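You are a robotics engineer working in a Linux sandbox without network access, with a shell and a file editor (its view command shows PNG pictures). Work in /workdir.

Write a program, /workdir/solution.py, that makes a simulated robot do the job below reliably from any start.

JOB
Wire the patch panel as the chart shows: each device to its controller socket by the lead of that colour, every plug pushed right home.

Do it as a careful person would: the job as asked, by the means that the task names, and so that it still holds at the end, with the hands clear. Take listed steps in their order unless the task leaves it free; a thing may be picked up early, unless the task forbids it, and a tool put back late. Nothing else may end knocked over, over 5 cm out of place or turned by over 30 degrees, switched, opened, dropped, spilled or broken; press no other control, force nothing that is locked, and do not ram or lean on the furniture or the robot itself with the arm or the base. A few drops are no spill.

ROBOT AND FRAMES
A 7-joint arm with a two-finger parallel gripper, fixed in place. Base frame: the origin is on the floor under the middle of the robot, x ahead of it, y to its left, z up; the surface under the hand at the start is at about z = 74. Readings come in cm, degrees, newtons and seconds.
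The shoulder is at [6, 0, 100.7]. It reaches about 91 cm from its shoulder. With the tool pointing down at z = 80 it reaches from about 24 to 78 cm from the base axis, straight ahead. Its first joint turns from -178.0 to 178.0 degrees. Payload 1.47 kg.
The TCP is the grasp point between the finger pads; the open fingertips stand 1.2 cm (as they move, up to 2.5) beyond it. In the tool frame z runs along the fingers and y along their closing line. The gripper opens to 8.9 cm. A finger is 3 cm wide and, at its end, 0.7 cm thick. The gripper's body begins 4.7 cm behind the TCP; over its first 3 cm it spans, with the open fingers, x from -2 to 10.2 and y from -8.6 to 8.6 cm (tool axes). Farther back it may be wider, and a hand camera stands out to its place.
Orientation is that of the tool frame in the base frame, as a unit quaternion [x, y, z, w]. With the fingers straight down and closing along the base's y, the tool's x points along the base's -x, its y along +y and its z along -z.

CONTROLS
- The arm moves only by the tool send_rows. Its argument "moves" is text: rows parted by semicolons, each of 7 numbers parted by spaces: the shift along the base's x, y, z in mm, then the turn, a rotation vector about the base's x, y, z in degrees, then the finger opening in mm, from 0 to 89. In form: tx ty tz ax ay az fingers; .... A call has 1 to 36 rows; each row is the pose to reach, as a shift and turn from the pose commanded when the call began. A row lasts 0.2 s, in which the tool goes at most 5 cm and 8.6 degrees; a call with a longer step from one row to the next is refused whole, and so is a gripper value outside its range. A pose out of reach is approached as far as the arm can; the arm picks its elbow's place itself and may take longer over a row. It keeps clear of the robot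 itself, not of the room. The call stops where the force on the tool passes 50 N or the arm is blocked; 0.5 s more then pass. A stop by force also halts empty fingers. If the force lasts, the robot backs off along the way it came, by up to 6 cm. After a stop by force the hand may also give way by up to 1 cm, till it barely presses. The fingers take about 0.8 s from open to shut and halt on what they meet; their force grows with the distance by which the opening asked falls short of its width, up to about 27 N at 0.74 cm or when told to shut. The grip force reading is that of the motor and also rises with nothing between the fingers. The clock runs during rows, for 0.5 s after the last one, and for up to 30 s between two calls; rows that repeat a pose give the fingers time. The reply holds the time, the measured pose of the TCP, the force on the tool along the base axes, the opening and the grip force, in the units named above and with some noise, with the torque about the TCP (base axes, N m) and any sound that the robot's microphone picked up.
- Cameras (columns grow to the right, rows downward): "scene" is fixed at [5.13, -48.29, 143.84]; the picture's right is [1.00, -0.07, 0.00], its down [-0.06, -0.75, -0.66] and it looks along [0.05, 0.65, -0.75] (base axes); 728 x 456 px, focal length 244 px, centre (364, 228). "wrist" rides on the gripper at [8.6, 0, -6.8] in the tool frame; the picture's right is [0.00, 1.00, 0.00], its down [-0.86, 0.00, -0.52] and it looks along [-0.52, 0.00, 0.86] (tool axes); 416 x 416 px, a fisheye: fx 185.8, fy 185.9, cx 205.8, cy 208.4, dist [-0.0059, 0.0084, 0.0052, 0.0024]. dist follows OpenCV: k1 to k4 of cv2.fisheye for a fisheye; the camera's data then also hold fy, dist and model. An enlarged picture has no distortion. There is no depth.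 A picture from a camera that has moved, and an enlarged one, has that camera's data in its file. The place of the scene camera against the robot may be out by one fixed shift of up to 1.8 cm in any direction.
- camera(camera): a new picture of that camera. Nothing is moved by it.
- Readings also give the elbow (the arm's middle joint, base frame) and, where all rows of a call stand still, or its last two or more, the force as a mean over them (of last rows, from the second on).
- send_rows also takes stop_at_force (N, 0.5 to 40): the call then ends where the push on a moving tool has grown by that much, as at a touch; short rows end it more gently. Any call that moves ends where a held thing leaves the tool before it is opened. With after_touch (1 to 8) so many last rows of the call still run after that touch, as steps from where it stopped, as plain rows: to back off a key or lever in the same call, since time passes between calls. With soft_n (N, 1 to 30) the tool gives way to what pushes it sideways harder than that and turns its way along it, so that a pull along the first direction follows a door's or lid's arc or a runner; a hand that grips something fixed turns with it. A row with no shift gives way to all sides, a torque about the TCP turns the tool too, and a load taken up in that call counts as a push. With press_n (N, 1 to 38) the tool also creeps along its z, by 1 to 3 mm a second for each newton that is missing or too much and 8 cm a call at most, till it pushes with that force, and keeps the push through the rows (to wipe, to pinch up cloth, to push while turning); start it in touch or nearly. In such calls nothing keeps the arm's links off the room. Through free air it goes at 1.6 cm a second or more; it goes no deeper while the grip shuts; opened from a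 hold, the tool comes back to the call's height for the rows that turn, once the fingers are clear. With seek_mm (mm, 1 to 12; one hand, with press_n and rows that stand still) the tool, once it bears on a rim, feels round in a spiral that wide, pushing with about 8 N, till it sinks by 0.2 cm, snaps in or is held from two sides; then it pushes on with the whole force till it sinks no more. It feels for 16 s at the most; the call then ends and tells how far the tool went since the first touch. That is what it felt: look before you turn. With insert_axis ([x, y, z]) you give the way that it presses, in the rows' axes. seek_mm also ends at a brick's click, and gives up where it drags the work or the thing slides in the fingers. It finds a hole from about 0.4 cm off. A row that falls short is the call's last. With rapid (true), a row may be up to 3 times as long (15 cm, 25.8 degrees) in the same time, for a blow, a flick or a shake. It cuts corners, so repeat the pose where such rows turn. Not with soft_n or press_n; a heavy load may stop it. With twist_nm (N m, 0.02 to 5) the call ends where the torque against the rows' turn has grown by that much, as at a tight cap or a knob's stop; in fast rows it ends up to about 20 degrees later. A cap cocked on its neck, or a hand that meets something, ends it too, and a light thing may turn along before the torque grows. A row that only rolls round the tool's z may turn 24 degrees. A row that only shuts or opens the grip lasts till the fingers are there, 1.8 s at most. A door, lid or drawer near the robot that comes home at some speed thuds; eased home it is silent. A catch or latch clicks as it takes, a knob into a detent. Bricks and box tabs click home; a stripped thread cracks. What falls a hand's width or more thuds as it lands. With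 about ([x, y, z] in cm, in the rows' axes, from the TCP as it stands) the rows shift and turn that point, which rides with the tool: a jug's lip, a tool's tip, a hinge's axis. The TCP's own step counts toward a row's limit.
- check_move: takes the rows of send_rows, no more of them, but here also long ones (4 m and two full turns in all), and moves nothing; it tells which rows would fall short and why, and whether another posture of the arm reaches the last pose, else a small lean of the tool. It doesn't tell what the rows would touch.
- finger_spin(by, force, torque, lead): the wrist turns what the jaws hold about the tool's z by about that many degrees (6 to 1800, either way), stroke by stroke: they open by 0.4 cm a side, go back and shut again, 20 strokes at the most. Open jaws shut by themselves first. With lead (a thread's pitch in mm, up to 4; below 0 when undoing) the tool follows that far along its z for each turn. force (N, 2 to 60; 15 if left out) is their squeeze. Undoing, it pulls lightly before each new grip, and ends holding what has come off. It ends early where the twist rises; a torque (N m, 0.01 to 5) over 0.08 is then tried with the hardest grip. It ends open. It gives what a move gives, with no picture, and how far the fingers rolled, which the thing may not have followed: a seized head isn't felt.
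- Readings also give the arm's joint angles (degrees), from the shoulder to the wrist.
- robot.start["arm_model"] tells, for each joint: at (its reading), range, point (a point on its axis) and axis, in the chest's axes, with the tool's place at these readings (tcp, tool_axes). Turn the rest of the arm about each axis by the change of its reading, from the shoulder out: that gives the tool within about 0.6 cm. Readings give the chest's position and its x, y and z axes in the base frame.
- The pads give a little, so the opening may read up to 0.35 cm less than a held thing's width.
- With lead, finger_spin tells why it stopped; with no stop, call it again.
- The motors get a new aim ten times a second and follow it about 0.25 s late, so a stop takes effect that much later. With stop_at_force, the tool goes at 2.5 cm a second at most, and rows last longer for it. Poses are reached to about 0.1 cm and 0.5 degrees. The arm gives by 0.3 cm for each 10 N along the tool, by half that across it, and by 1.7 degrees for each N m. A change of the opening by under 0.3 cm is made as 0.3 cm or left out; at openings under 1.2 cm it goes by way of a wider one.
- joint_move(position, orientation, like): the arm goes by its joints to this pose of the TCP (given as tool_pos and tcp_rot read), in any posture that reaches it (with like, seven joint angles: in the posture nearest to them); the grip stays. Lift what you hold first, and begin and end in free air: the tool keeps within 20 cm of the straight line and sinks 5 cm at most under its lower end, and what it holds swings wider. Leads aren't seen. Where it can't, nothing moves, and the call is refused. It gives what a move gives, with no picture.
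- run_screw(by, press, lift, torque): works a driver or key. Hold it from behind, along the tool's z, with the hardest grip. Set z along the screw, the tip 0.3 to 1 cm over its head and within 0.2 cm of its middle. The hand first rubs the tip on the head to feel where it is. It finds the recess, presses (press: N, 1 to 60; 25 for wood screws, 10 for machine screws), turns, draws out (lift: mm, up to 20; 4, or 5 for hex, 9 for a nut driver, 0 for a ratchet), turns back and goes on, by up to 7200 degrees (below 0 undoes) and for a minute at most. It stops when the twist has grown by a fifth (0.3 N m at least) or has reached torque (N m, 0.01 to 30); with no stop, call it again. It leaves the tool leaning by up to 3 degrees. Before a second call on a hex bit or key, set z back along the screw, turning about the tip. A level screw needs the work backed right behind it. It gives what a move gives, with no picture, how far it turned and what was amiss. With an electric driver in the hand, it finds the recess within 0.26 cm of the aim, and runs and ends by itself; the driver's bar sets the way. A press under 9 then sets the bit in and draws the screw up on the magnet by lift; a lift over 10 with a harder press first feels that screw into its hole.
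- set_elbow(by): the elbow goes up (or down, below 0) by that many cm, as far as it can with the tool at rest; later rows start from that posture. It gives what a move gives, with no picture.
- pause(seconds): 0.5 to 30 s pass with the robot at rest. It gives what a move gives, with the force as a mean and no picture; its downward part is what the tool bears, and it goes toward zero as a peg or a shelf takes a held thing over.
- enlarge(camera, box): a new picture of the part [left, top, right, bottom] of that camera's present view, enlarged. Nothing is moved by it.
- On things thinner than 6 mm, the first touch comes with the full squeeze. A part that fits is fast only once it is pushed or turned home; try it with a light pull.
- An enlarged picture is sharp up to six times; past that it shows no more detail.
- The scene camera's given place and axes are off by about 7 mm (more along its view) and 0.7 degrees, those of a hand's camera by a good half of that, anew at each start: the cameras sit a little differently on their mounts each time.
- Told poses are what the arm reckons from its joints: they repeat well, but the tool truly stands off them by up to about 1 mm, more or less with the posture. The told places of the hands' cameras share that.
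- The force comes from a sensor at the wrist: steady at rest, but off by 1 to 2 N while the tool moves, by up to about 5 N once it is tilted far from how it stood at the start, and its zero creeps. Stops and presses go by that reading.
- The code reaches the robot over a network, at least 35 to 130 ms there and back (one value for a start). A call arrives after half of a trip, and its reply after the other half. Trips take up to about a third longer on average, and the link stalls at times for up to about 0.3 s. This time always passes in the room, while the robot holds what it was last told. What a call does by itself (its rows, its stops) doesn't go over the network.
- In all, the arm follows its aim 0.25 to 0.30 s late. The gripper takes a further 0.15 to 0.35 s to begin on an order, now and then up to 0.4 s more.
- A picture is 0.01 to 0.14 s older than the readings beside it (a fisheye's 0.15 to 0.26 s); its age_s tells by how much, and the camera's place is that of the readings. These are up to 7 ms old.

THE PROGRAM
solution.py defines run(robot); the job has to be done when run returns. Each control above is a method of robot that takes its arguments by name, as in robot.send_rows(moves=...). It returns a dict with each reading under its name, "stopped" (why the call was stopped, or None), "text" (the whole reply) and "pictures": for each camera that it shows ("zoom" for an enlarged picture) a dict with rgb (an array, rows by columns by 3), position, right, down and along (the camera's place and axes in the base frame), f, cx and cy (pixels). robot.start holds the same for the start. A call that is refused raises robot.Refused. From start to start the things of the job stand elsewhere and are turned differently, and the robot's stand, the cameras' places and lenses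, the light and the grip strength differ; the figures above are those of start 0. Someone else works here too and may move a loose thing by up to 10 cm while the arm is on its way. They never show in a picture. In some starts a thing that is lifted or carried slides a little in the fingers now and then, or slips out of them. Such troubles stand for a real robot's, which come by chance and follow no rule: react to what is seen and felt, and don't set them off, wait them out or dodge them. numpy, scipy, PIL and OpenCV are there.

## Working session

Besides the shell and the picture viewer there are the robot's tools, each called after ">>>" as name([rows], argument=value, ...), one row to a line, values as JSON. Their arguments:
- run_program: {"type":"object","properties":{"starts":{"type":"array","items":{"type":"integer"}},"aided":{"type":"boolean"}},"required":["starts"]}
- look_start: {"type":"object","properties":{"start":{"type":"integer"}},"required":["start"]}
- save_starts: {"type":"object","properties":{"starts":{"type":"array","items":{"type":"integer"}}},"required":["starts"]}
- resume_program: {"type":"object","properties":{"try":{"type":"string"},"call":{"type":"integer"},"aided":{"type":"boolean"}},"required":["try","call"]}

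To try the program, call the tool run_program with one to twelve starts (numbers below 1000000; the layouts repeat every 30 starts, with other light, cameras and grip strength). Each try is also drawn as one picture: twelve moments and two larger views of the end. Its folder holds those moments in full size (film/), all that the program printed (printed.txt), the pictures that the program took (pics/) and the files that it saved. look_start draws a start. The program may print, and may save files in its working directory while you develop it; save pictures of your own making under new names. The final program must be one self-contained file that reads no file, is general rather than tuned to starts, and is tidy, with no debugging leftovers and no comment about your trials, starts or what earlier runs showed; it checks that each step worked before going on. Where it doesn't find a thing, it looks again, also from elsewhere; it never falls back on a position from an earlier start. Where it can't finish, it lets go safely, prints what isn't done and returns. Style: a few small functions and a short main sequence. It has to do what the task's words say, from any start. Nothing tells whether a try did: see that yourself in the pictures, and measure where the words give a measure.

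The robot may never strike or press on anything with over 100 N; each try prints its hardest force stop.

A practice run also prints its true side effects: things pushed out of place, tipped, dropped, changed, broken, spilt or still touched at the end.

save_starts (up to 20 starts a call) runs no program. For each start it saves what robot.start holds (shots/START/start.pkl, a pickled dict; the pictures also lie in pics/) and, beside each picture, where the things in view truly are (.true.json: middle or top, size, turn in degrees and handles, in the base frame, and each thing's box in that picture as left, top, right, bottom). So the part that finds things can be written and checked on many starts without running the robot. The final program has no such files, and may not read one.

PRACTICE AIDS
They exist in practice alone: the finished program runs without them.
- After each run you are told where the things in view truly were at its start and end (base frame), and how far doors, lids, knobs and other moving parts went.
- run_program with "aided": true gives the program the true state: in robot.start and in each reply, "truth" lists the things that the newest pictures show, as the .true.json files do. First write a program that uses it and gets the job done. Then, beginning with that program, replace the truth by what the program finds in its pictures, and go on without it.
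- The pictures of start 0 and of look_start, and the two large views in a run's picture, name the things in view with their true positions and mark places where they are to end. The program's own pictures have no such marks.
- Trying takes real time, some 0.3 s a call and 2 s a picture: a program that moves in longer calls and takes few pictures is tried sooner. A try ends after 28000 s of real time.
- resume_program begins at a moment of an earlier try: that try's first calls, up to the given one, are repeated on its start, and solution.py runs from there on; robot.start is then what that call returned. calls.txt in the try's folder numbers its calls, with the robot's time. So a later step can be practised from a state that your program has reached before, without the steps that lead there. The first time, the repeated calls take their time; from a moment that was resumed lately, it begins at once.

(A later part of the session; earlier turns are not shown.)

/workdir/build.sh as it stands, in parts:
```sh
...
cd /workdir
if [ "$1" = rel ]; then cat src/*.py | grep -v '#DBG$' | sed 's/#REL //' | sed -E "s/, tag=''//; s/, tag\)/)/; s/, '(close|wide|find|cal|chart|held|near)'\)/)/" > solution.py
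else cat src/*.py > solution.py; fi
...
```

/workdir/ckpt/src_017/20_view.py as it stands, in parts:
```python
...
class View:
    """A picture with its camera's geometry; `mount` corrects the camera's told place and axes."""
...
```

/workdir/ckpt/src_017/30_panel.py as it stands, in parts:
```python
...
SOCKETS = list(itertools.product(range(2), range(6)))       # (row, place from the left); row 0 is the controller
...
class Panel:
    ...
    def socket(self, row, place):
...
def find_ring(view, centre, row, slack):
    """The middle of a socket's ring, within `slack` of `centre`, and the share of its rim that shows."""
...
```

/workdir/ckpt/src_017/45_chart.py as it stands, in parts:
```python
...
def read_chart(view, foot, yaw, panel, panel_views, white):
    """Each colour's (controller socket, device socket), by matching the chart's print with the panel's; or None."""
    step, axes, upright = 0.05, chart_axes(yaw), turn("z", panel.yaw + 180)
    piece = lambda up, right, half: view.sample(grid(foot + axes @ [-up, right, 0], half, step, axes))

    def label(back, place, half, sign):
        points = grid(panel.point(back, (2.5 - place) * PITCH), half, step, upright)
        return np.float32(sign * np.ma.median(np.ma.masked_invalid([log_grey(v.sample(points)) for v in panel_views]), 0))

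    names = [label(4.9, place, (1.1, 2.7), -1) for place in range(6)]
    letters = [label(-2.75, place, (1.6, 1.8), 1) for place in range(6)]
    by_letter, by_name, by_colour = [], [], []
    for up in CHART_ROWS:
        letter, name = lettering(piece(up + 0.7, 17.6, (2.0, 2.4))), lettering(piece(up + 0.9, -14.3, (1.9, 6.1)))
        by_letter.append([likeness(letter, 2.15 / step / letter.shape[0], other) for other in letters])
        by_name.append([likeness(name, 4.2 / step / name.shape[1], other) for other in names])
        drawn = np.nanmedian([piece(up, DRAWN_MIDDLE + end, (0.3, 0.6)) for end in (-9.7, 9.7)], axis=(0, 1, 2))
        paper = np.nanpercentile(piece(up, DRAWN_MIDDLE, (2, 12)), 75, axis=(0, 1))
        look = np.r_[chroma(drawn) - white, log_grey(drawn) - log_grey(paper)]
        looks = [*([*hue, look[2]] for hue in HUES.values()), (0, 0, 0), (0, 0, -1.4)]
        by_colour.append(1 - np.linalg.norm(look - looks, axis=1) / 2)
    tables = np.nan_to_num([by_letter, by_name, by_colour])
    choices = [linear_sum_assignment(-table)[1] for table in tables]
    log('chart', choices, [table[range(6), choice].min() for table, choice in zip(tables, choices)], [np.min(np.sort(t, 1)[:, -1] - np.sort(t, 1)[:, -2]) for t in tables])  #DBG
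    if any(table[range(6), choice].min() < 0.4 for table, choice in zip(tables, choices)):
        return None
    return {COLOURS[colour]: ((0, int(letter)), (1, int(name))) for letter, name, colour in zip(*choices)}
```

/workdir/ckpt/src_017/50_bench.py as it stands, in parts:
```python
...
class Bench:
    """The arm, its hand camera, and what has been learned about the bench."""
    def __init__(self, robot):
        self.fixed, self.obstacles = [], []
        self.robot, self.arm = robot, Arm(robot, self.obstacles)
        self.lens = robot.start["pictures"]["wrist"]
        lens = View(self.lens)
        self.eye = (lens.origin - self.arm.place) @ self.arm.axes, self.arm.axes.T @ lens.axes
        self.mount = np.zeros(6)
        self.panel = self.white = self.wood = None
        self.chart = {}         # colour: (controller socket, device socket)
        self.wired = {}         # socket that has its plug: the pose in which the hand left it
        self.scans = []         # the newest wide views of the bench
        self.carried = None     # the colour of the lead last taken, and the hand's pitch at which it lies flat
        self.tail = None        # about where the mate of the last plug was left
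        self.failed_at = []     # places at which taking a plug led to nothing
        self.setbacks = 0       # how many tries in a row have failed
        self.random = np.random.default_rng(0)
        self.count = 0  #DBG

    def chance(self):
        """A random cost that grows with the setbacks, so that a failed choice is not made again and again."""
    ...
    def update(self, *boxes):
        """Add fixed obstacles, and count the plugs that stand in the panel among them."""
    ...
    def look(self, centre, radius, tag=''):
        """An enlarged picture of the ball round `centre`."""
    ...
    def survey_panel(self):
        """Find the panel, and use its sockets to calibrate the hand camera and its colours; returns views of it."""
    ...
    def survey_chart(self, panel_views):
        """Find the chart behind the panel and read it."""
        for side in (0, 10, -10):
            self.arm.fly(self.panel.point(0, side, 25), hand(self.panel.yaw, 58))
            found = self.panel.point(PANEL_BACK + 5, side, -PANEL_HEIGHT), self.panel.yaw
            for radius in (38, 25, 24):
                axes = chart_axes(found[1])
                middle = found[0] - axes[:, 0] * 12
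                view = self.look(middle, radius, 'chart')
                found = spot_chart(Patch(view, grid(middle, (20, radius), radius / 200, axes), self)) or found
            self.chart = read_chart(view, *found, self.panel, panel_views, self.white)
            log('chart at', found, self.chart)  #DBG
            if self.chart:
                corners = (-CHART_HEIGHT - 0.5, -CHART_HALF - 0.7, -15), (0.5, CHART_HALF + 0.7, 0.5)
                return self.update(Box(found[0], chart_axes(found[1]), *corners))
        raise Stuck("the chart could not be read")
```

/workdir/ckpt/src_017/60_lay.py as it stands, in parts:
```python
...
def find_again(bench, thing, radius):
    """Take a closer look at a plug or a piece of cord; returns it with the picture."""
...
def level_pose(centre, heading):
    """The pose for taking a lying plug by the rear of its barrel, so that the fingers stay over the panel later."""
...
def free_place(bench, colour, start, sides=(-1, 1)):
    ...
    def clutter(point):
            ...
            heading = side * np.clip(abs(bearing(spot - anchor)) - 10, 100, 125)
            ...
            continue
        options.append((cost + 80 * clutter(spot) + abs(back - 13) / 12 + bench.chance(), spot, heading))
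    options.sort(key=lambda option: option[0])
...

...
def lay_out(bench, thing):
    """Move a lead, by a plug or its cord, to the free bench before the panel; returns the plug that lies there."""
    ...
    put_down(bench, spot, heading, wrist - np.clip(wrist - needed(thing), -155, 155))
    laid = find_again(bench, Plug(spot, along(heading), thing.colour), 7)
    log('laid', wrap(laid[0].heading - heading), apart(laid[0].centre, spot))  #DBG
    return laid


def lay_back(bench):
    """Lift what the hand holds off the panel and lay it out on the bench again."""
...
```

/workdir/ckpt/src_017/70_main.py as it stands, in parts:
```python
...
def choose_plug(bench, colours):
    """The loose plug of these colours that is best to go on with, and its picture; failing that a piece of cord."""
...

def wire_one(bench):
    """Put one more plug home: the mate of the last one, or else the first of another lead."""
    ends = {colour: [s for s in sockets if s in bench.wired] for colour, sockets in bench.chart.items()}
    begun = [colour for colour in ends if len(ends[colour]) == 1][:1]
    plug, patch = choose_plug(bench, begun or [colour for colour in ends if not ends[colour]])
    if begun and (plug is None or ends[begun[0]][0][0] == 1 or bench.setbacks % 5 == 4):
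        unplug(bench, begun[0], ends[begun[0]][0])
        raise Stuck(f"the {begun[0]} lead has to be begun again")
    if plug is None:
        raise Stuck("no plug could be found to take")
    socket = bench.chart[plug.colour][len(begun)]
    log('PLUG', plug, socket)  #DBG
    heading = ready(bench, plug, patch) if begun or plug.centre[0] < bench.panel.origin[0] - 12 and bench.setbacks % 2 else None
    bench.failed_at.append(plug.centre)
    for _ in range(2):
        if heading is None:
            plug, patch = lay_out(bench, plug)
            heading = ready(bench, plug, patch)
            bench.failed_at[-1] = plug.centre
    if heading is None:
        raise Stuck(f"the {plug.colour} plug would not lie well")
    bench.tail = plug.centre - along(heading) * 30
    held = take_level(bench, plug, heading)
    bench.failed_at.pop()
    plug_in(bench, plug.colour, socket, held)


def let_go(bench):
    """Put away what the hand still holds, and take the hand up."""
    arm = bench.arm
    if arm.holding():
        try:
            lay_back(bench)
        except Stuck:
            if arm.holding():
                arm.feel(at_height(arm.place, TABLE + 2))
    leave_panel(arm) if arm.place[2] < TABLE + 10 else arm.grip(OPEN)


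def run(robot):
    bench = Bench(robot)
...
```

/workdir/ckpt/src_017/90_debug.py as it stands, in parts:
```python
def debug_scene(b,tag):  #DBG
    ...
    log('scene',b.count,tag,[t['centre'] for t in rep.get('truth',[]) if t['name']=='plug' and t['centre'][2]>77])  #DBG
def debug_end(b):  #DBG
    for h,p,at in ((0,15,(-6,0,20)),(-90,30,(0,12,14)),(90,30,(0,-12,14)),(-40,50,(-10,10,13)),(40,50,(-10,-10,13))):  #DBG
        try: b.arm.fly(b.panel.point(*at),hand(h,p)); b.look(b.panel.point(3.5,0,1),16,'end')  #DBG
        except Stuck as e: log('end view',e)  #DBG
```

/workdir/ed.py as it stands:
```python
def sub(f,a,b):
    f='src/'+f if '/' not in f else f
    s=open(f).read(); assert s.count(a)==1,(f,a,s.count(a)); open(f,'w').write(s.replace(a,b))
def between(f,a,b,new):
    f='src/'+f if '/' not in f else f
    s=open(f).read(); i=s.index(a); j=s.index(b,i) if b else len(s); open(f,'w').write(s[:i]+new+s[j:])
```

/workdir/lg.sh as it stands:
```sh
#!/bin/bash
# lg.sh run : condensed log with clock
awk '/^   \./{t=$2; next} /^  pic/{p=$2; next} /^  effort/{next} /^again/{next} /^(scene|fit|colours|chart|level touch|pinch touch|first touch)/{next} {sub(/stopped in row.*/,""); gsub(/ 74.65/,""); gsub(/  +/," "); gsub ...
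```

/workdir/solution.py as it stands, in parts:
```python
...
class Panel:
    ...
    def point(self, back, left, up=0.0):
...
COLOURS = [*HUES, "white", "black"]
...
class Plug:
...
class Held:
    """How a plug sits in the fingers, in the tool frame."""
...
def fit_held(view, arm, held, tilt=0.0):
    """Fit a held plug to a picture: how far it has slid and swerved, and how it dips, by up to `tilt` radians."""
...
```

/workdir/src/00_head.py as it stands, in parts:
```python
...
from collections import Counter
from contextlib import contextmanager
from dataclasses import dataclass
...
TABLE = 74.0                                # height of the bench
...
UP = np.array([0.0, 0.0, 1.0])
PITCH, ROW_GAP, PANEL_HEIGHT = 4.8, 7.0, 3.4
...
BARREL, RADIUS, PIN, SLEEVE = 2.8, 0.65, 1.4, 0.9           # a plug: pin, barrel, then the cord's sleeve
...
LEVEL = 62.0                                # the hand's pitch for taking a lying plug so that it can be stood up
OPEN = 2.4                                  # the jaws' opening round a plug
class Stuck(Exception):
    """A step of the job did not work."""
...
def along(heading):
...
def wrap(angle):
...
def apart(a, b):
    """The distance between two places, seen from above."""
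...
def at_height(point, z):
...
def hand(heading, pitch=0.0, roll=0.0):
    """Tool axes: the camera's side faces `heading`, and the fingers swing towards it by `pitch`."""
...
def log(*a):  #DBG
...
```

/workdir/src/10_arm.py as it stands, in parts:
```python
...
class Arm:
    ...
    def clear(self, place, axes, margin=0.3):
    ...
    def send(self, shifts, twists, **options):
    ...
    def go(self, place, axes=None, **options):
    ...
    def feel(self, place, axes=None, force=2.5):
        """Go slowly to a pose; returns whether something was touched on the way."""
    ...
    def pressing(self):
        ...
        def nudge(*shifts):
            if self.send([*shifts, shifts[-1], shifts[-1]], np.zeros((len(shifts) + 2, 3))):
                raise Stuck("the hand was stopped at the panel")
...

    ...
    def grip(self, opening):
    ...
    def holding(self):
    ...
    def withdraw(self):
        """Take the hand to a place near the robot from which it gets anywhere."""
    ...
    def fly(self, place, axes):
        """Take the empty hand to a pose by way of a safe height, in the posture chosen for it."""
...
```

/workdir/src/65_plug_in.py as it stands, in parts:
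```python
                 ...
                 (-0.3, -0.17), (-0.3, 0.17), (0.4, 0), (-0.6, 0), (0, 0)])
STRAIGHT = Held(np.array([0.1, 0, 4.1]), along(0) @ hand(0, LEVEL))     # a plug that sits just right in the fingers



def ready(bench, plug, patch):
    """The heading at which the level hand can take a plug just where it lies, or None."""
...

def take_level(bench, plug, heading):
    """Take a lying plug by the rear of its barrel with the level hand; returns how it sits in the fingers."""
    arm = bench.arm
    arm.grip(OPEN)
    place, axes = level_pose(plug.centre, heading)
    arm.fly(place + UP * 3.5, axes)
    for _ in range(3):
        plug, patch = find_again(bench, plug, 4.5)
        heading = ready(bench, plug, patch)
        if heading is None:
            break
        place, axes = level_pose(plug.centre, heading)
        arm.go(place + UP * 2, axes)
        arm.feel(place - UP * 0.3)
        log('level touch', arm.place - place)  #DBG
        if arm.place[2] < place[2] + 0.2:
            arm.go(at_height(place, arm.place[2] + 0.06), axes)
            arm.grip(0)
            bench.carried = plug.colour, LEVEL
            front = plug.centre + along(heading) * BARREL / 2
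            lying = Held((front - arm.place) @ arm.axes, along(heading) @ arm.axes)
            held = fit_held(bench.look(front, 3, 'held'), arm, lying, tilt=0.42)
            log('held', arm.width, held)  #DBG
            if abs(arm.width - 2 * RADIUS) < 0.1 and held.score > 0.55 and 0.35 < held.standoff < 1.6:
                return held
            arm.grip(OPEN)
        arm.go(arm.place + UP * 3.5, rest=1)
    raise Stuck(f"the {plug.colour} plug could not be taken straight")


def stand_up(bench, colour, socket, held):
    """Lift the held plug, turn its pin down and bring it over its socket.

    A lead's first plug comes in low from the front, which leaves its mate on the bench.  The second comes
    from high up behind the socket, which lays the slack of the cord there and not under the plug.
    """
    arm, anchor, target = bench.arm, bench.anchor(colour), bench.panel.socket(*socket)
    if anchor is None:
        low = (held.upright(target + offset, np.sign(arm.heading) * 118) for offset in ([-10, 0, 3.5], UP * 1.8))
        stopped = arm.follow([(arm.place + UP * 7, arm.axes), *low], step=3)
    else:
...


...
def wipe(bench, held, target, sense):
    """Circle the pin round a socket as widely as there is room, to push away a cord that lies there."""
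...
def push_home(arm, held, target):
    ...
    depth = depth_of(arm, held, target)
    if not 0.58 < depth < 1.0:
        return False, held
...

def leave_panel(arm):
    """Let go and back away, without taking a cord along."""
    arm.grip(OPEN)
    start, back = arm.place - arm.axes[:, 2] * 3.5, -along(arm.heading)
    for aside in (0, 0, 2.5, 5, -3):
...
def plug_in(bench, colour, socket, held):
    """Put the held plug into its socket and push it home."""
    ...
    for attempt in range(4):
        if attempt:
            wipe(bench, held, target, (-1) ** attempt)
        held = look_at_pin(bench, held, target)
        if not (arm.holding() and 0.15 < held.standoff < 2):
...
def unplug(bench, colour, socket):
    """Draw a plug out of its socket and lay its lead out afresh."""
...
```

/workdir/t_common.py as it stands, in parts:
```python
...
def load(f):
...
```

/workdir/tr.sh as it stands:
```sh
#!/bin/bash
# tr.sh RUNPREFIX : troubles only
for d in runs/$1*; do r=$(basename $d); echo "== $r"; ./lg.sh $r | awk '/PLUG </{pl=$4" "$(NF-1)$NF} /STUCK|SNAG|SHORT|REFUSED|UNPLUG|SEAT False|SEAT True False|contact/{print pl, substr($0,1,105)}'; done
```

```bash
cd /workdir; ./tr.sh 017 | cut -c1-130
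```

```text
== 017_start0
<blue (0,3) 729 p81 SEAT False False 0.05:4 0.05:8
<blue (0,3) 729 p82 contact [-0.07 0.05 0.18] <off0.64 y-0.11 p3 w0 sc0.00>
<blue (1,4) 841 p93 SEAT False False 0.20:4 0.19:6 0.19:10
<blue (1,4) 841 p94 contact [0.14 0.01 0.18] <off0.37 y-0.35 p-2 w2 sc0.00>
<blue (1,4) 851 p94 SEAT False False -0.01:3 -0.00:7
<blue (1,4) 851 p95 contact [ 0.11 -0.04 0.18] <off0.36 y-0.35 p-3 w6 sc0.00>
<blue (1,4) 872 p96 SEAT False False 0.08:4 0.08:7
<blue (1,4) 872 p97 contact [0.36 0.03 0.18] <off0.05 y0.05 p-9 w-1 sc0.00>
<blue (1,4) 875 p97 STUCK the blue plug did not go home
<blue (1,4) 934 p102 SEAT False False 0.12:3 0.12:6 0.11:10
<blue (1,4) 934 p103 contact [0.08 0.1 0.18] <off0.61 y-0.00 p2 w-0 sc0.00>
<yellow (1,2) 1081 p118 STUCK the yellow lead is not where it was
<yellow (1,2) 1164 p129 SEAT False False 0.20:4 0.19:7
<yellow (1,2) 1164 p130 contact [0.17 0.05 0.18] <off0.26 y0.06 p-5 w-1 sc0.00>
<yellow (1,2) 1183 p130 SEAT False False 0.28:2 0.38:3 0.43:5 0.73:6 0.73:8 0.74:11 0.75:12 0.76:14 0.79:18 0.86:20
<yellow (1,2) 1207 p132 SEAT False False 0.12:3 0.13:7
<yellow (1,2) 1207 p133 contact [0.51 0.03 0.18] <off-0.14 y0.05 p-14 w-1 sc0.00>
<yellow (1,2) 1223 p134 STUCK the yellow plug did not go home
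== 017_start1
<red (1,0) 170 p23 SEAT False False 0.09:4 0.09:7
<red (1,0) 170 p24 contact [ 0.23 -0.06 0.18] <off0.26 y0.04 p-4 w-0 sc0.00>
<red (1,0) 180 p24 SEAT False False -0.06:3 -0.07:6
<red (1,0) 180 p25 contact [-0.2 0.03 0.18] <off0.40 y0.06 p-2 w0 sc0.00>
<white (1,5) 331 p40 STUCK the white lead is not where it was
<white (1,5) 362 p46 STUCK the white lead is not where it was
<white (1,5) 397 p51 UNPLUG (0, 4) [-0.02 0.01 -0.05] 1.29
<white (1,5) 428 p51 STUCK the white lead has to be begun again
<yellow (0,0) 649 p76 SEAT False False 0.04:4 0.06:6
<yellow (0,0) 649 p77 contact [ 0.06 -0.13 0.18] <off0.30 y0.14 p-1 w-2 sc0.00>
<green (0,5) 849 p95 SEAT False False 0.22:2 0.30:4 0.39:6 0.63:5 0.74:7 0.79:10 0.82:12 0.87:14 1.05:14 1.07:16 1.08:
<blue (0,3) 1035 p112 SEAT False False 0.12:3 0.14:6
<blue (0,3) 1035 p113 contact [ 0.31 -0.07 0.18] <off0.16 y0.10 p-5 w-2 sc0.00>
<blue (0,3) 1045 p113 SEAT False False -0.05:3 -0.05:7
<blue (0,3) 1045 p114 contact [ 0.18 -0. 0.18] <off0.15 y0.12 p-7 w-2 sc0.00>
<blue (0,3) 1074 p115 SEAT False False 0.10:3 0.10:6
<blue (0,3) 1074 p116 contact [ 0.1 -0.09 0.18] <off0.13 y0.42 p-9 w-8 sc0.00>
<blue (0,3) 1077 p116 STUCK the blue plug did not go home
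<blue (0,3) 1118 p121 STUCK the blue plug could not be taken straight
<blue (1,4) 1268 p136 SEAT False False 0.24:2 0.35:4 0.44:5 0.69:4 0.69:6 0.71:9 0.74:11 0.83:14 0.87:16 0.91:18 0.96
<black (1,1) 1446 p153 SEAT False False 0.06:3 0.06:6
<black (1,1) 1446 p154 contact [ 0.2 -0.09 0.18] <off0.82 y0.26 p-1 w-4 sc0.00>
<black (1,1) 1455 p154 SEAT False False -0.00:4 0.01:7
<black (1,1) 1455 p155 contact [-0.29 -0.16 0.18] <off0.94 y0.33 p2 w-1 sc0.00>
<black (1,1) 1479 p156 SEAT False False 0.13:4 0.13:7
<black (1,1) 1479 p157 contact [ 0.09 -0.07 0.18] <off0.78 y0.05 p0 w-2 sc0.00>
<black (1,1) 1498 p157 SEAT False False -0.03:3 0.24:3 0.30:5 0.37:7 0.63:5 0.64:9 0.64:12 0.67:15 0.70:16 0.76:19
<black (1,1) 1522 p159 SEAT False False 0.09:4 0.09:6
<black (1,1) 1522 p160 contact [ 0.14 -0.13 0.18] <off0.75 y0.04 p-1 w-0 sc0.00>
<black (1,1) 1539 p161 STUCK the black plug did not go home
<black (1,1) 1599 p166 SEAT False False 0.14:3 0.14:6 0.14:8
<black (1,1) 1599 p167 contact [ 0.39 -0.02 0.18] <off0.96 y-0.00 p12 w-0 sc0.00>
<black (1,1) 1609 p167 SEAT False False 0.04:3 0.04:6
<black (1,1) 1609 p168 contact [0.3 0.03 0.18] <off0.77 y-0.01 p6 w3 sc0.00>
<black (1,1) 1633 p169 SEAT False False -0.02:2 -0.01:6 -0.00:8
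<black (1,1) 1633 p170 contact [0.17 0.05 0.18] <off0.68 y-0.14 p4 w9 sc0.00>
<black (1,1) 1643 p170 SEAT False False 0.05:3 0.06:6 0.06:8
<black (1,1) 1643 p171 contact [ 0.03 -0.25 0.18] <off0.69 y0.03 p5 w6 sc0.00>
<black (1,1) 1665 p172 SEAT False False -0.02:3 -0.02:6
<black (1,1) 1665 p173 contact [-0.13 0.18 0.18] <off0.77 y-0.05 p8 w4 sc0.00>
<black (1,1) 1676 p173 SEAT False False -0.03:3 -0.03:5 -0.02:8
<black (1,1) 1676 p174 contact [ 0.07 -0.14 0.18] <off0.71 y-0.00 p5 w6 sc0.00>
<black (1,1) 1692 p175 STUCK the black plug did not go home
<black (1,1) 1752 p180 SEAT False False -0.45:2 -0.37:4 -0.31:6
<black (1,1) 1752 p181 contact [-0.31 0.08 0.18] <off1.26 y-0.07 p25 w2 sc0.00>
<black (1,1) 1771 p181 SEAT False False 0.37:2 0.47:4 0.55:6 0.82:5 0.81:9 0.81:12 0.85:14 0.88:15 0.93:19 1.01:22
<black (1,1) 1812 p183 SNAG 0 [ 0.02 0.09 -1.63]
== 017_start13
<red (1,0) 322 p38 SEAT False False 0.29:2 0.38:5 0.46:6 0.73:4 0.77:6 0.83:9 0.87:11 0.95:13 0.99:15 1.20:15 1.20:1
<white (0,4) 609 p69 SEAT False False 0.14:5 0.15:9
<white (0,4) 609 p70 contact [0.43 0.02 0.18] <off-0.02 y0.09 p-20 w1 sc0.00>
<white (0,4) 613 p70 STUCK the white plug did not go home
<white (1,5) 759 p85 SEAT False False 0.08:3 0.08:6 0.09:9
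<white (1,5) 769 p86 SEAT False False 0.10:3 0.09:6 0.10:9
<white (1,5) 796 p88 SEAT False False 0.11:3 0.11:6 0.12:9
<white (1,5) 808 p89 SEAT False False 0.11:3 0.12:6 0.15:9
<white (1,5) 835 p91 SEAT False False 0.18:3 0.20:7
<white (1,5) 835 p92 contact [ 0.72 -0.01 0.18] <off0.35 y0.08 p-2 w-0 sc0.00>
<white (1,5) 846 p92 SEAT False False 0.11:3 0.11:7
<white (1,5) 846 p93 contact [0.2 0.11 0.18] <off0.13 y0.07 p-5 w1 sc0.00>
<white (1,5) 867 p94 STUCK the white plug did not go home
<white (1,5) 925 p99 SEAT False False 0.08:4 0.11:6
<white (1,5) 925 p100 contact [0.13 0.03 0.18] <off0.33 y0.01 p6 w1 sc0.00>
<black (0,2) 1174 p125 SEAT False False 0.08:3 0.07:7
<black (0,2) 1174 p126 contact [ 0.1 -0.29 0.18] <off0.26 y0.33 p-10 w-10 sc0.00>
<black (0,2) 1183 p126 SEAT False False 0.07:4 0.08:8
<black (0,2) 1183 p127 contact [0.18 0.37 0.18] <off0.12 y-0.14 p-13 w0 sc0.00>
<black (0,2) 1215 p128 SEAT False False 0.37:3 0.44:4 0.50:7 0.79:6 0.78:10 0.78:15 0.79:17 0.86:19
<black (0,2) 1234 p130 STUCK the black plug did not go home
<black (1,1) 1365 p145 STUCK the black plug would not lie well
<black (1,1) 1422 p153 STUCK the black plug would not lie well
<black (1,1) 1481 p161 STUCK the black plug would not lie well
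== 017_start18
<blue (0,3) 118 p18 SEAT False False 0.11:3 0.34:3 0.40:4 0.65:3 0.72:6 0.72:11 0.74:13 0.77:15 0.81:20
<green (0,5) 619 p67 SEAT False True 0.32:2 0.42:4 0.51:7 0.74:3 0.74:7 0.84:11 0.87:12 0.97:15 1.02:17 1.25:16 1.25:1
<green (1,3) 725 p74 SEAT False False 0.18:1 0.28:3 0.37:5 0.43:6 0.68:4 0.68:9 0.73:11 0.78:13 0.82:15 0.85:16 0.89:2
<black (0,2) 855 p86 SEAT False False 0.24:2 0.32:3 0.42:5 0.68:4 0.68:9 0.71:11 0.76:14 0.85:16 0.93:18 0.98:20
<black (1,1) 955 p93 SEAT False False 0.14:2 0.22:5 0.48:3 0.49:6 0.55:8 0.60:11 0.65:14 0.68:17
== 017_start2
<yellow (1,2) 182 p23 SEAT False False 0.30:2 0.39:4 0.75:3 0.80:6 0.83:7 0.87:10 0.93:11 0.95:13 1.00:15 1.23:15 1.23:
<red (1,0) 535 p59 STUCK the red plug could not be taken straight
<red (1,0) 556 p63 STUCK the red plug could not be taken straight
<red (1,0) 620 p69 SEAT False False 0.21:1 0.29:3 0.38:5 0.68:3 0.72:6 0.77:9 0.81:12 0.84:14 0.88:17 0.91:19 0.98:2
<red (1,0) 663 p71 SEAT False False 0.08:0 0.22:2 0.27:4 0.37:6 0.64:4 0.66:8 0.69:10 0.72:13 0.74:16 0.81:17 0.87:2
<green (0,5) 831 p88 UNPLUG (0, 5) [-0.03 -0.09 0.04] 1.28
<green (0,5) 861 p88 STUCK the green lead has to be begun again
<white (0,4) 1090 p113 SEAT False False 0.26:2 0.33:6 0.37:8
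<white (0,4) 1104 p114 SEAT False False 0.29:2 0.32:5 0.40:8 0.44:11
<white (1,5) 1218 p124 SEAT False False 0.02:4 0.03:7
<white (1,5) 1218 p125 contact [-0.03 0.04 0.18] <off0.80 y0.01 p-1 w-1 sc0.00>
<white (1,5) 1227 p125 SEAT False False 0.02:4 0.03:7
<white (1,5) 1227 p126 contact [-0.04 -0.01 0.18] <off0.71 y0.04 p-3 w-0 sc0.00>
<white (1,5) 1252 p127 SEAT False False 0.01:4 0.02:7
<white (1,5) 1252 p128 contact [ 0.01 -0.01 0.18] <off0.65 y0.06 p-4 w-2 sc0.00>
<white (1,5) 1261 p128 SEAT False False -0.00:4 0.01:7
<white (1,5) 1261 p129 contact [-0.14 -0.06 0.18] <off0.59 y0.08 p-6 w-2 sc0.00>
<white (1,5) 1286 p130 SEAT False False -0.02:4 -0.01:7
<white (1,5) 1286 p131 contact [ 0.19 -0.04 0.18] <off0.58 y0.08 p-7 w-2 sc0.00>
<white (1,5) 1295 p131 SEAT False False 0.03:3 0.03:7
<white (1,5) 1295 p132 contact [-0.13 0.08 0.18] <off0.53 y0.10 p-8 w-2 sc0.00>
<white (1,5) 1314 p133 STUCK the white plug did not go home
<black (0,2) 1437 p148 STUCK the fingers found no room beside the black lead
<black (0,2) 1549 p162 SEAT True False 0.32:2 0.39:4 0.68:3 0.78:6 0.81:8 0.88:10 0.95:13 1.02:15 1.20:16 1.26:18 1.37
<black (0,2) 1589 p164 SEAT False False 0.25:2 0.36:5 0.45:6 0.73:5 0.75:7 0.82:10 0.94:13 1.09:12 1.13:16 1.17:19
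<black (0,2) 1631 p166 SEAT False False 0.22:2 0.33:4 0.55:2 0.68:5 0.75:8 0.83:11 0.88:13 0.92:15 1.09:16 1.09:20
<black (0,2) 1655 p168 STUCK the black plug did not go home
<black (0,2) 1761 p178 SEAT False False 0.14:1 0.26:3 0.37:5 0.62:4 0.68:6 0.73:8 0.81:12 0.85:13 0.87:16 1.02:17 1.06
<black (0,2) 1783 p180 SEAT False False -0.08:4 -0.08:7
<black (0,2) 1783 p181 contact [-0.06 0.26 0.18] <off0.89 y0.01 p6 w-0 sc0.00>
<black (0,2) 1803 p181 SEAT False False 0.35:2 0.44:4 0.70:2 0.73:5 0.78:8 0.90:10 0.95:13 0.99:14 1.18:15 1.23:16 1.2
<black (0,2) 1834 p183 SEAT False False -0.18:4 -0.18:7
<black (0,2) 1834 p184 contact [-0.22 0.07 0.18] <off0.99 y-0.01 p9 w-0 sc0.00>
<black (0,2) 1846 p185 STUCK the black plug did not go home
<black (0,2) 1906 p192 SEAT False False -0.05:4 -0.03:8
<black (0,2) 1906 p193 contact [ 0.08 -0.52 0.18] <off0.69 y0.06 p-1 w-1 sc0.00>
<black (1,1) 1990 p201 STUCK the black plug would not lie well
<black (1,1) 2050 p209 STUCK the black plug would not lie well
<black (1,1) 2062 p212 STUCK the black plug could not be taken straight
<black (1,1) 2126 p220 STUCK the black plug would not lie well
<black (1,1) 2144 p222 UNPLUG (0, 2) [-0.01 0.05 0.08] 1.28
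<black (1,1) 2173 p222 STUCK the black lead has to be begun again
<black (1,1) 2288 p237 STUCK the black plug would not lie well
<black (1,1) 2362 p248 STUCK the black plug would not lie well
<black (1,1) 2390 p253 UNPLUG (0, 2) [0.03 0.06 0.04] 1.28
<black (1,1) 2422 p253 STUCK the black lead has to be begun again
== 017_start3
<blue (0,3) 275 p33 SEAT False False 0.29:1 0.40:3 0.50:4 0.76:3 0.87:6 0.89:8 0.92:12 0.96:16 0.99:17 1.04:21
<black (0,2) 635 p65 SEAT False False 0.35:2 0.44:4 0.72:3 0.77:5 0.85:8 0.91:10 0.96:12 1.01:14 1.19:14 1.20:17 1.39:
<black (0,2) 673 p67 SEAT False False 0.02:4 0.03:7
<black (0,2) 673 p68 contact [-0.03 0.37 0.18] <off0.20 y-0.01 p1 w-2 sc0.00>
<red (1,0) 924 p91 SEAT False False 0.10:3 0.11:6 0.11:9
<red (1,0) 924 p92 contact [0.16 0.03 0.18] <off0.50 y-0.06 p-4 w1 sc0.00>
<red (1,0) 936 p92 SEAT False False -0.03:3 -0.04:6 -0.02:9
<red (1,0) 936 p93 contact [0.19 0.01 0.18] <off0.44 y-0.09 p-6 w1 sc0.00>
<green (1,3) 1118 p109 SEAT False False 0.32:1 0.30:6 0.32:8
<green (1,3) 1118 p110 contact [ 0.02 -0.42 0.18] <off0.62 y0.44 p-0 w-8 sc0.00>
<green (1,3) 1128 p110 SEAT False False 0.06:3 0.08:6
<green (1,3) 1151 p112 SEAT False False 0.14:3 0.13:6
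<green (1,3) 1151 p113 contact [ 0.14 -0.22 0.18] <off0.46 y0.43 p-4 w-9 sc0.00>
<green (1,3) 1162 p113 SEAT False False 0.03:3 0.03:7
<green (1,3) 1162 p114 contact [0.12 0.05 0.18] <off0.39 y0.29 p-6 w-8 sc0.00>
<green (1,3) 1198 p115 SEAT False False 0.17:2 0.25:4 0.52:4 0.59:5 0.88:4 0.91:6 0.98:10 1.02:11 1.09:14 1.12:16 1.25
<green (1,3) 1221 p117 STUCK the green plug did not go home
<green (1,3) 1297 p123 SEAT False False 0.37:2 0.44:3 0.49:6 0.81:4 0.84:7 0.87:9 0.99:11 1.02:13 1.05:15 1.20:14 1.20
<green (1,3) 1337 p125 SEAT False False 0.39:2 0.46:3 0.56:5 0.76:4 0.78:6 0.78:10 0.79:12 0.88:14 0.90:16 0.99:18 1.1
<green (1,3) 1380 p127 SEAT True False -0.20:2 0.19:-1 0.31:1 0.42:3 0.46:3 0.74:2 0.79:6 0.88:8 0.92:10 0.96:11 1.01:
<green (1,3) 1403 p129 STUCK the green plug did not go home
== 017_start6
<red (0,1) 408 p48 SEAT True False 0.38:2 0.48:4 0.52:5 0.83:4 0.88:7 0.90:8 0.99:11 1.04:13 1.08:15 1.24:17 1.31:17
<white (0,4) 802 p86 SEAT False False 0.25:1 0.41:4 0.48:6 0.75:4 0.75:8 0.80:11 0.85:15 0.88:17 0.98:18 1.13:19
<black (0,2) 995 p103 SEAT False False 0.28:2 0.37:4 0.45:6 0.76:4 0.81:7 0.86:9 0.92:11 0.97:13 1.03:15 1.20:15 1.24:
== 017_start8
<blue (0,3) 426 p48 SEAT False False 0.31:2 0.39:4 0.44:5 0.67:6 0.68:9 0.70:12 0.78:15 0.85:17 0.90:19
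<black (0,2) 625 p65 SEAT False False 0.32:2 0.37:4 0.68:2 0.76:5 0.80:8 0.87:11 0.94:12 1.13:12 1.16:16 1.23:18 1.27:
<black (1,1) 755 p75 SEAT True False 0.23:2 0.35:4 0.60:2 0.70:6 0.74:7 0.83:10 0.88:12 0.91:14 1.10:14 1.19:17*
<black (1,1) 786 p77 SEAT False False -0.03:4 -0.02:8
<black (1,1) 786 p78 contact [ 0.14 -0.01 0.18] <off0.39 y-0.04 p-2 w0 sc0.00>
<black (1,1) 796 p78 SEAT False False -0.07:4 -0.07:7
<black (1,1) 796 p79 contact [ 0.08 -0.05 0.18] <off0.44 y-0.08 p-2 w1 sc0.00>
<green (1,3) 990 p95 SEAT False False 0.24:2 0.32:4 0.42:6 0.65:4 0.69:7 0.75:10 0.76:12 0.79:14 0.85:17 0.86:18 0.90:
<green (1,3) 1032 p97 SEAT False True 0.26:2 0.32:3 0.45:6 0.71:4 0.76:6 0.82:8 0.85:10 0.92:12 0.97:15 1.16:14 1.18:1
<red (1,0) 1251 p117 SEAT False False 0.20:1 0.27:3 0.39:5 0.41:7 0.72:6 0.77:8 0.79:9 0.84:11 0.90:15 0.93:16 0.97:
<red (1,0) 1280 p119 SEAT False False 0.08:4 0.08:7
<red (1,0) 1280 p120 contact [ 0.19 -0.03 0.18] <off0.43 y-0.19 p-4 w4 sc0.00>
<red (1,0) 1290 p120 SEAT False False -0.02:3 -0.01:6
<red (1,0) 1290 p121 contact [ 0.29 -0.05 0.18] <off0.29 y-0.20 p-7 w1 sc0.00>
<red (1,0) 1314 p122 SEAT False False -0.18:3 -0.18:7
<red (1,0) 1314 p123 contact [-0.01 0.01 0.18] <off0.45 y-0.16 p-6 w3 sc0.00>
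<red (1,0) 1324 p123 SEAT False False 0.00:3 0.01:6 0.01:9
<red (1,0) 1324 p124 contact [-0.01 -0.09 0.18] <off0.48 y-0.13 p-5 w3 sc0.00>
<red (1,0) 1341 p125 STUCK the red plug did not go home
```

```bash
cd /workdir; cat > t_fin.py <<'E'
import os; os.environ['ECHO']=''
exec(open('t_common.py').read())
for tag in ('end','cal'):
    rows={}
    for r in sorted(glob.glob('runs/01[67]_*')):
        for k,f in enumerate(sorted(glob.glob(r+f'/v*_{tag}.pkl'))[:5]):
            d,b,v=load(f)
            if tag=='cal':
                d2,b,_=load(sorted(glob.glob(r+'/v*_wide.pkl'))[0]); v=View(d['pic'],d2['mount'])
            for s in SOCKETS:
                c=b.panel.socket(*s); p,sh=find_ring(v,c,s[0],0.15)
                rows.setdefault((k,s in b.wired if tag=='end' else False),[]).append(sh)
    for k in sorted(rows): x=np.array(rows[k]); print(tag,k,len(x),np.percentile(x,[0,10,25,50,75,90,100]).round(2))
E
python t_fin.py
```

```text
end (0, False) 19 [0.38 0.74 0.95 1.   1.   1.   1.  ]
end (0, True) 113 [0.22 0.47 0.6  0.7  0.77 0.8  0.85]
end (1, False) 19 [0.   0.79 1.   1.   1.   1.   1.  ]
end (1, True) 113 [0.18 0.47 0.58 0.67 0.78 0.85 0.97]
end (2, False) 19 [0.75 0.81 0.93 1.   1.   1.   1.  ]
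end (2, True) 113 [0.43 0.54 0.65 0.72 0.78 0.83 0.95]
end (3, False) 19 [0.87 1.   1.   1.   1.   1.   1.  ]
end (3, True) 113 [0.35 0.55 0.63 0.73 0.77 0.8  0.83]
end (4, False) 19 [0.82 0.87 1.   1.   1.   1.   1.  ]
end (4, True) 113 [0.4  0.57 0.63 0.73 0.78 0.8  0.83]Traceback (most recent call last):
  File "/workdir/t_fin.py", line 9, in <module>
    d2,b,_=load(sorted(glob.glob(r+'/v*_wide.pkl'))[0]); v=View(d['pic'],d2['mount'])
                ~~~~~~~~~~~~~~~~~~~~~~~~~~~~~~~~~~~^^^
IndexError: list index out of range
```

```bash
cd /workdir; python - <<'E'
from ed import *
sub('00_head.py','from contextlib import contextmanager','from contextlib import contextmanager, suppress')
sub('10_arm.py','''            if self.send([*shifts, shifts[-1], shifts[-1]], np.zeros((len(shifts) + 2, 3))):''',
 '''            if len(sent) > 120 or self.send([*shifts, shifts[-1], shifts[-1]], np.zeros((len(shifts) + 2, 3))):''')
sub('50_bench.py','''        self.setbacks = 0       # how many tries in a row have failed
''','''        self.laid = Counter()   # how often the plug in work has been laid out to the left (1) and to the right (-1)
        self.setbacks = 0       # how many tries in a row have failed
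''')
sub('50_bench.py','''        raise Stuck("the chart could not be read")
''','''        raise Stuck("the chart could not be read")

    def finished(self):
        """Whether every plug is in; at the end it looks again, and strikes off the sockets whose rings lie bare."""
        for side in (-1, 1) if len(self.wired) == len(SOCKETS) else ():
            self.arm.fly(self.panel.point(-10, -10 * side, 13), hand(40 * side, 50))
            view = self.look(self.panel.point(ROW_GAP / 2, 0, 1), 16, 'end')
            for socket in list(self.wired):
                log('ring', socket, find_ring(view, self.panel.socket(*socket), socket[0], 0.15)[1])  #DBG
                if find_ring(view, self.panel.socket(*socket), socket[0], 0.15)[1] > 0.92:
                    del self.wired[socket]
            self.update()
        return len(self.wired) == len(SOCKETS)
''')
sub('60_lay.py','''        options.append((cost + 80 * clutter(spot) + abs(back - 13) / 12 + bench.chance(), spot, heading))''',
'''        cost += 80 * clutter(spot) + abs(back - 13) / 12 + 3 * bench.laid[side]
        options.append((cost + bench.chance(), spot, heading))''')
sub('60_lay.py','''    laid = find_again(bench, Plug(spot, along(heading), thing.colour), 7)
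    log('laid', wrap(laid[0].heading - heading), apart(laid[0].centre, spot))  #DBG
    return laid
''','''    bench.laid[np.sign(heading)] += 1       # a kinked cord turns its plug awry on one side, but not on the other
    return find_again(bench, Plug(spot, along(heading), thing.colour), 7)
''')
sub('65_plug_in.py','''STRAIGHT = Held(np.array([0.1, 0, 4.1]), along(0) @ hand(0, LEVEL))     # a plug that sits just right in the fingers


''','''STRAIGHT = Held(np.array([0.1, 0, 4.1]), along(0) @ hand(0, LEVEL))     # a plug that sits just right in the fingers

''')
between('65_plug_in.py','def take_level','def stand_up','''def take_level(bench, plug, heading):
    """Take a lying plug by the rear of its barrel with the level hand; returns how it sits in the fingers, or None."""
    arm = bench.arm
    arm.grip(OPEN)
    place, axes = level_pose(plug.centre, heading)
    arm.fly(place + UP * 3.5, axes)
    for _ in range(3):
        plug, patch = find_again(bench, plug, 4.5)
        heading = ready(bench, plug, patch)
        if heading is None:
            break
        place, axes = level_pose(plug.centre, heading)
        arm.go(place + UP * 2, axes)
        arm.feel(place - UP * 0.3)
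        log('level touch', arm.place - place)  #DBG
        if arm.place[2] < place[2] + 0.2:
            arm.go(at_height(place, arm.place[2] + 0.06), axes)
            arm.grip(0)
            bench.carried = plug.colour, LEVEL
            front = plug.centre + along(heading) * BARREL / 2
            lying = Held((front - arm.place) @ arm.axes, along(heading) @ arm.axes)
            held = fit_held(bench.look(front, 3, 'held'), arm, lying, tilt=0.42)
            log('held', arm.width, held)  #DBG
            if abs(arm.width - 2 * RADIUS) < 0.1 and held.score > 0.55 and 0.35 < held.standoff < 1.6:
                return held
            arm.grip(OPEN)
        arm.go(arm.place + UP * 3.5, rest=1)
    return None


def fetch(bench, plug, patch, lay_first):
    """Get a plug into the level hand, laying its lead out anew for as long as it does not lie well."""
    bench.failed_at.append(plug.centre)
    for attempt in range(3):
        if attempt or lay_first:
            plug, patch = lay_out(bench, plug)
            bench.failed_at[-1] = plug.centre
        heading = ready(bench, plug, patch)
        held = None if heading is None else take_level(bench, plug, heading)
        if held is not None:
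            bench.failed_at.pop()
            bench.tail = plug.centre - along(heading) * 30
            return held
    raise Stuck(f"the {plug.colour} plug would not lie well")


''')
sub('65_plug_in.py','if not 0.58 < depth < 1.0:','if not 0.72 < depth < 1.05:')
sub('65_plug_in.py','''        if attempt:
            wipe(bench, held, target, (-1) ** attempt)
''','''        if attempt and arm.holding():
            wipe(bench, held, target, (-1) ** attempt)
''')
sub('65_plug_in.py','''    leave_panel''' if False else '''def leave_panel(arm):
    """Let go and back away, without taking a cord along."""
    arm.grip(OPEN)
''','''def leave_panel(arm):
    """Let go and back away, without taking a cord along."""
    arm.grip(OPEN)
''')
between('70_main.py','def wire_one',None,'''def wire_one(bench):
    """Put one more plug home: the mate of the last one, or else the first of another lead."""
    ends = {colour: [s for s in sockets if s in bench.wired] for colour, sockets in bench.chart.items()}
    begun = [colour for colour in ends if len(ends[colour]) == 1][:1]
    plug, patch = choose_plug(bench, begun or [colour for colour in ends if not ends[colour]])
    if begun and (plug is None or ends[begun[0]][0][0] == 1 or bench.setbacks % 4 == 3):
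        unplug(bench, begun[0], ends[begun[0]][0])
        raise Stuck(f"the {begun[0]} lead has to be begun again")
    if plug is None:
        raise Stuck("no plug could be found to take")
    socket = bench.chart[plug.colour][len(begun)]
    log('PLUG', plug, socket)  #DBG
    laid_back = bench.setbacks % 2 and plug.centre[0] < bench.panel.origin[0] - 12 and not isinstance(plug, Cord)
    held = fetch(bench, plug, patch, lay_first=not (begun or laid_back))
    plug_in(bench, plug.colour, socket, held)


def let_go(bench):
    """Put away what the hand still holds, and take the hand up."""
    arm = bench.arm
    with suppress(Stuck):
        if arm.holding():
            lay_back(bench)
    with suppress(Stuck):
        if arm.holding():
            arm.feel(at_height(arm.place, TABLE + 2))
        arm.grip(OPEN)
        if arm.place[2] < TABLE + 10:
            leave_panel(arm)


def wire_panel(bench):
    """Put the plugs in one by one; after a step that fails, look at the bench afresh and go on from there."""
    for _ in range(60):
        try:
            if bench.finished():
                return
            wire_one(bench)
            bench.setbacks = 0
            bench.laid.clear()
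            debug_scene(bench, 'ok')  #DBG
        except Stuck as trouble:
            log('STUCK', trouble)  #DBG
            debug_scene(bench, 'fail')  #DBG
            bench.setbacks += 1
            let_go(bench)
            if bench.setbacks > 15:
                raise
        if bench.arm.reply['clock'] > 3000: break  #DBG
    raise Stuck("too many steps failed")


def run(robot):
    bench = Bench(robot)
    pickle.dump(robot.start, open('start.pkl', 'wb'))  #DBG
    try:
        bench.survey_chart(bench.survey_panel())
        wire_panel(bench)
        print("Every lead is plugged in as the chart shows.")
    except Stuck as trouble:
        undone = [colour for colour, ends in bench.chart.items() if not all(end in bench.wired for end in ends)]
        print(f"Stopped, because {trouble}. Not wired: {', '.join(undone if bench.chart else COLOURS) or 'none'}.")
    debug_end(bench)  #DBG
    with suppress(Stuck):
        bench.arm.withdraw()
''')
sub('45_chart.py','''(controller socket, device socket), by matching the chart's print with the panel's; or None."""''','''(controller socket, device socket), by matching the chart's print with the panel's, if it does."""''')
sub('45_chart.py','''for table, choice in zip(tables, choices)):
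        return None''','''for table, choice in zip(tables, choices)):
        return {}''')
between('90_debug.py','def debug_end',None,'''def debug_end(b):  #DBG
    for h,p,at in ((-90,30,(0,12,14)),(90,30,(0,-12,14))):  #DBG
        try: b.arm.fly(b.panel.point(*at),hand(h,p)); b.look(b.panel.point(3.5,0,1),16,'end')  #DBG
        except Stuck as e: log('end view',e)  #DBG
''')
E
sed -i "s/(close|wide|find|cal|chart|held|near)/(close|wide|find|cal|chart|held|near|end)/" build.sh
cat > tr.sh <<'E'
#!/bin/bash
# tr.sh RUNPREFIX : troubles only
for d in runs/$1*; do r=$(basename $d); echo "== $r $(grep '^   \.' $d/log.txt | tail -1 | awk '{print int($2)}')s seats $(grep -c 'SEAT True' $d/log.txt) fails $(grep -c 'SEAT False' $d/log.txt) dabs $(grep -c '^dab' $d/log.txt) wipes $(grep -c '^wipe' $d/log.txt) lays $(grep -c '^pinch \[' $d/log.txt) $(cat $d/printed.txt | tail -1 | cut -c1-60)"; ./lg.sh $r | awk '/PLUG </&&!/UNPLUG/{pl=$4" "$(NF-1)$NF} /STUCK|SNAG|SHORT|REFUSED|UNPLUG|REGRIP/{print pl, substr($0,1,90)}'; done
E
./build.sh rel; cp solution.py rel.py; python -m pyflakes rel.py; grep -n "log(\|tag\|DBG" rel.py | grep -v np.log; ./build.sh; mkdir -p ckpt/src_021; cp src/* ckpt/src_021/
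```

```text
1348 solution.py
1407 solution.py
python3.13: No module named pyflakes
```

```bash
cd /workdir; cat > chk.py <<'E'
import sys,symtable,builtins,ast
src=open(sys.argv[1]).read(); top=symtable.symtable(src,'f','exec'); G={s.get_name() for s in top.get_symbols() if s.is_assigned() or s.is_imported() or s.is_namespace()}
used=set()
def walk(t):
    for s in t.get_symbols():
        if s.is_referenced() and (s.is_global() or t is top): used.add(s.get_name())
        if t.get_type()=='function' and s.is_local() and not s.is_referenced() and not s.is_parameter() and s.get_name()!='_' and not any(s.get_name() in [x.get_name() for x in c.get_symbols()] for c in t.get_children()): print('unused local',t.get_name(),s.get_name())
    for c in t.get_children(): walk(c)
walk(top); print('undefined',used-G-set(dir(builtins))); print('unused',G-used)
print('long lines',[i+1 for i,l in enumerate(src.split('\n')) if len(l)>130])
E
python chk.py rel.py; python chk.py solution.py | head -5
```

```text
unused local fit_panel slack
unused local fit_panel view
unused local misfit model
unused local covered pieces
unused local covered joined
unused local spot_chart count
unused local spot_chart n
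unused local spot_chart down
unused local read_chart label
unused local read_chart letter
unused local read_chart name
unused local label points
unused local put_down tail
unused local wire_panel trouble
undefined set()
unused {'run', 'PIN_RADIUS'}
long lines [1274]
unused local fit_panel slack
unused local fit_panel view
unused local misfit model
unused local covered pieces
unused local covered joined
```

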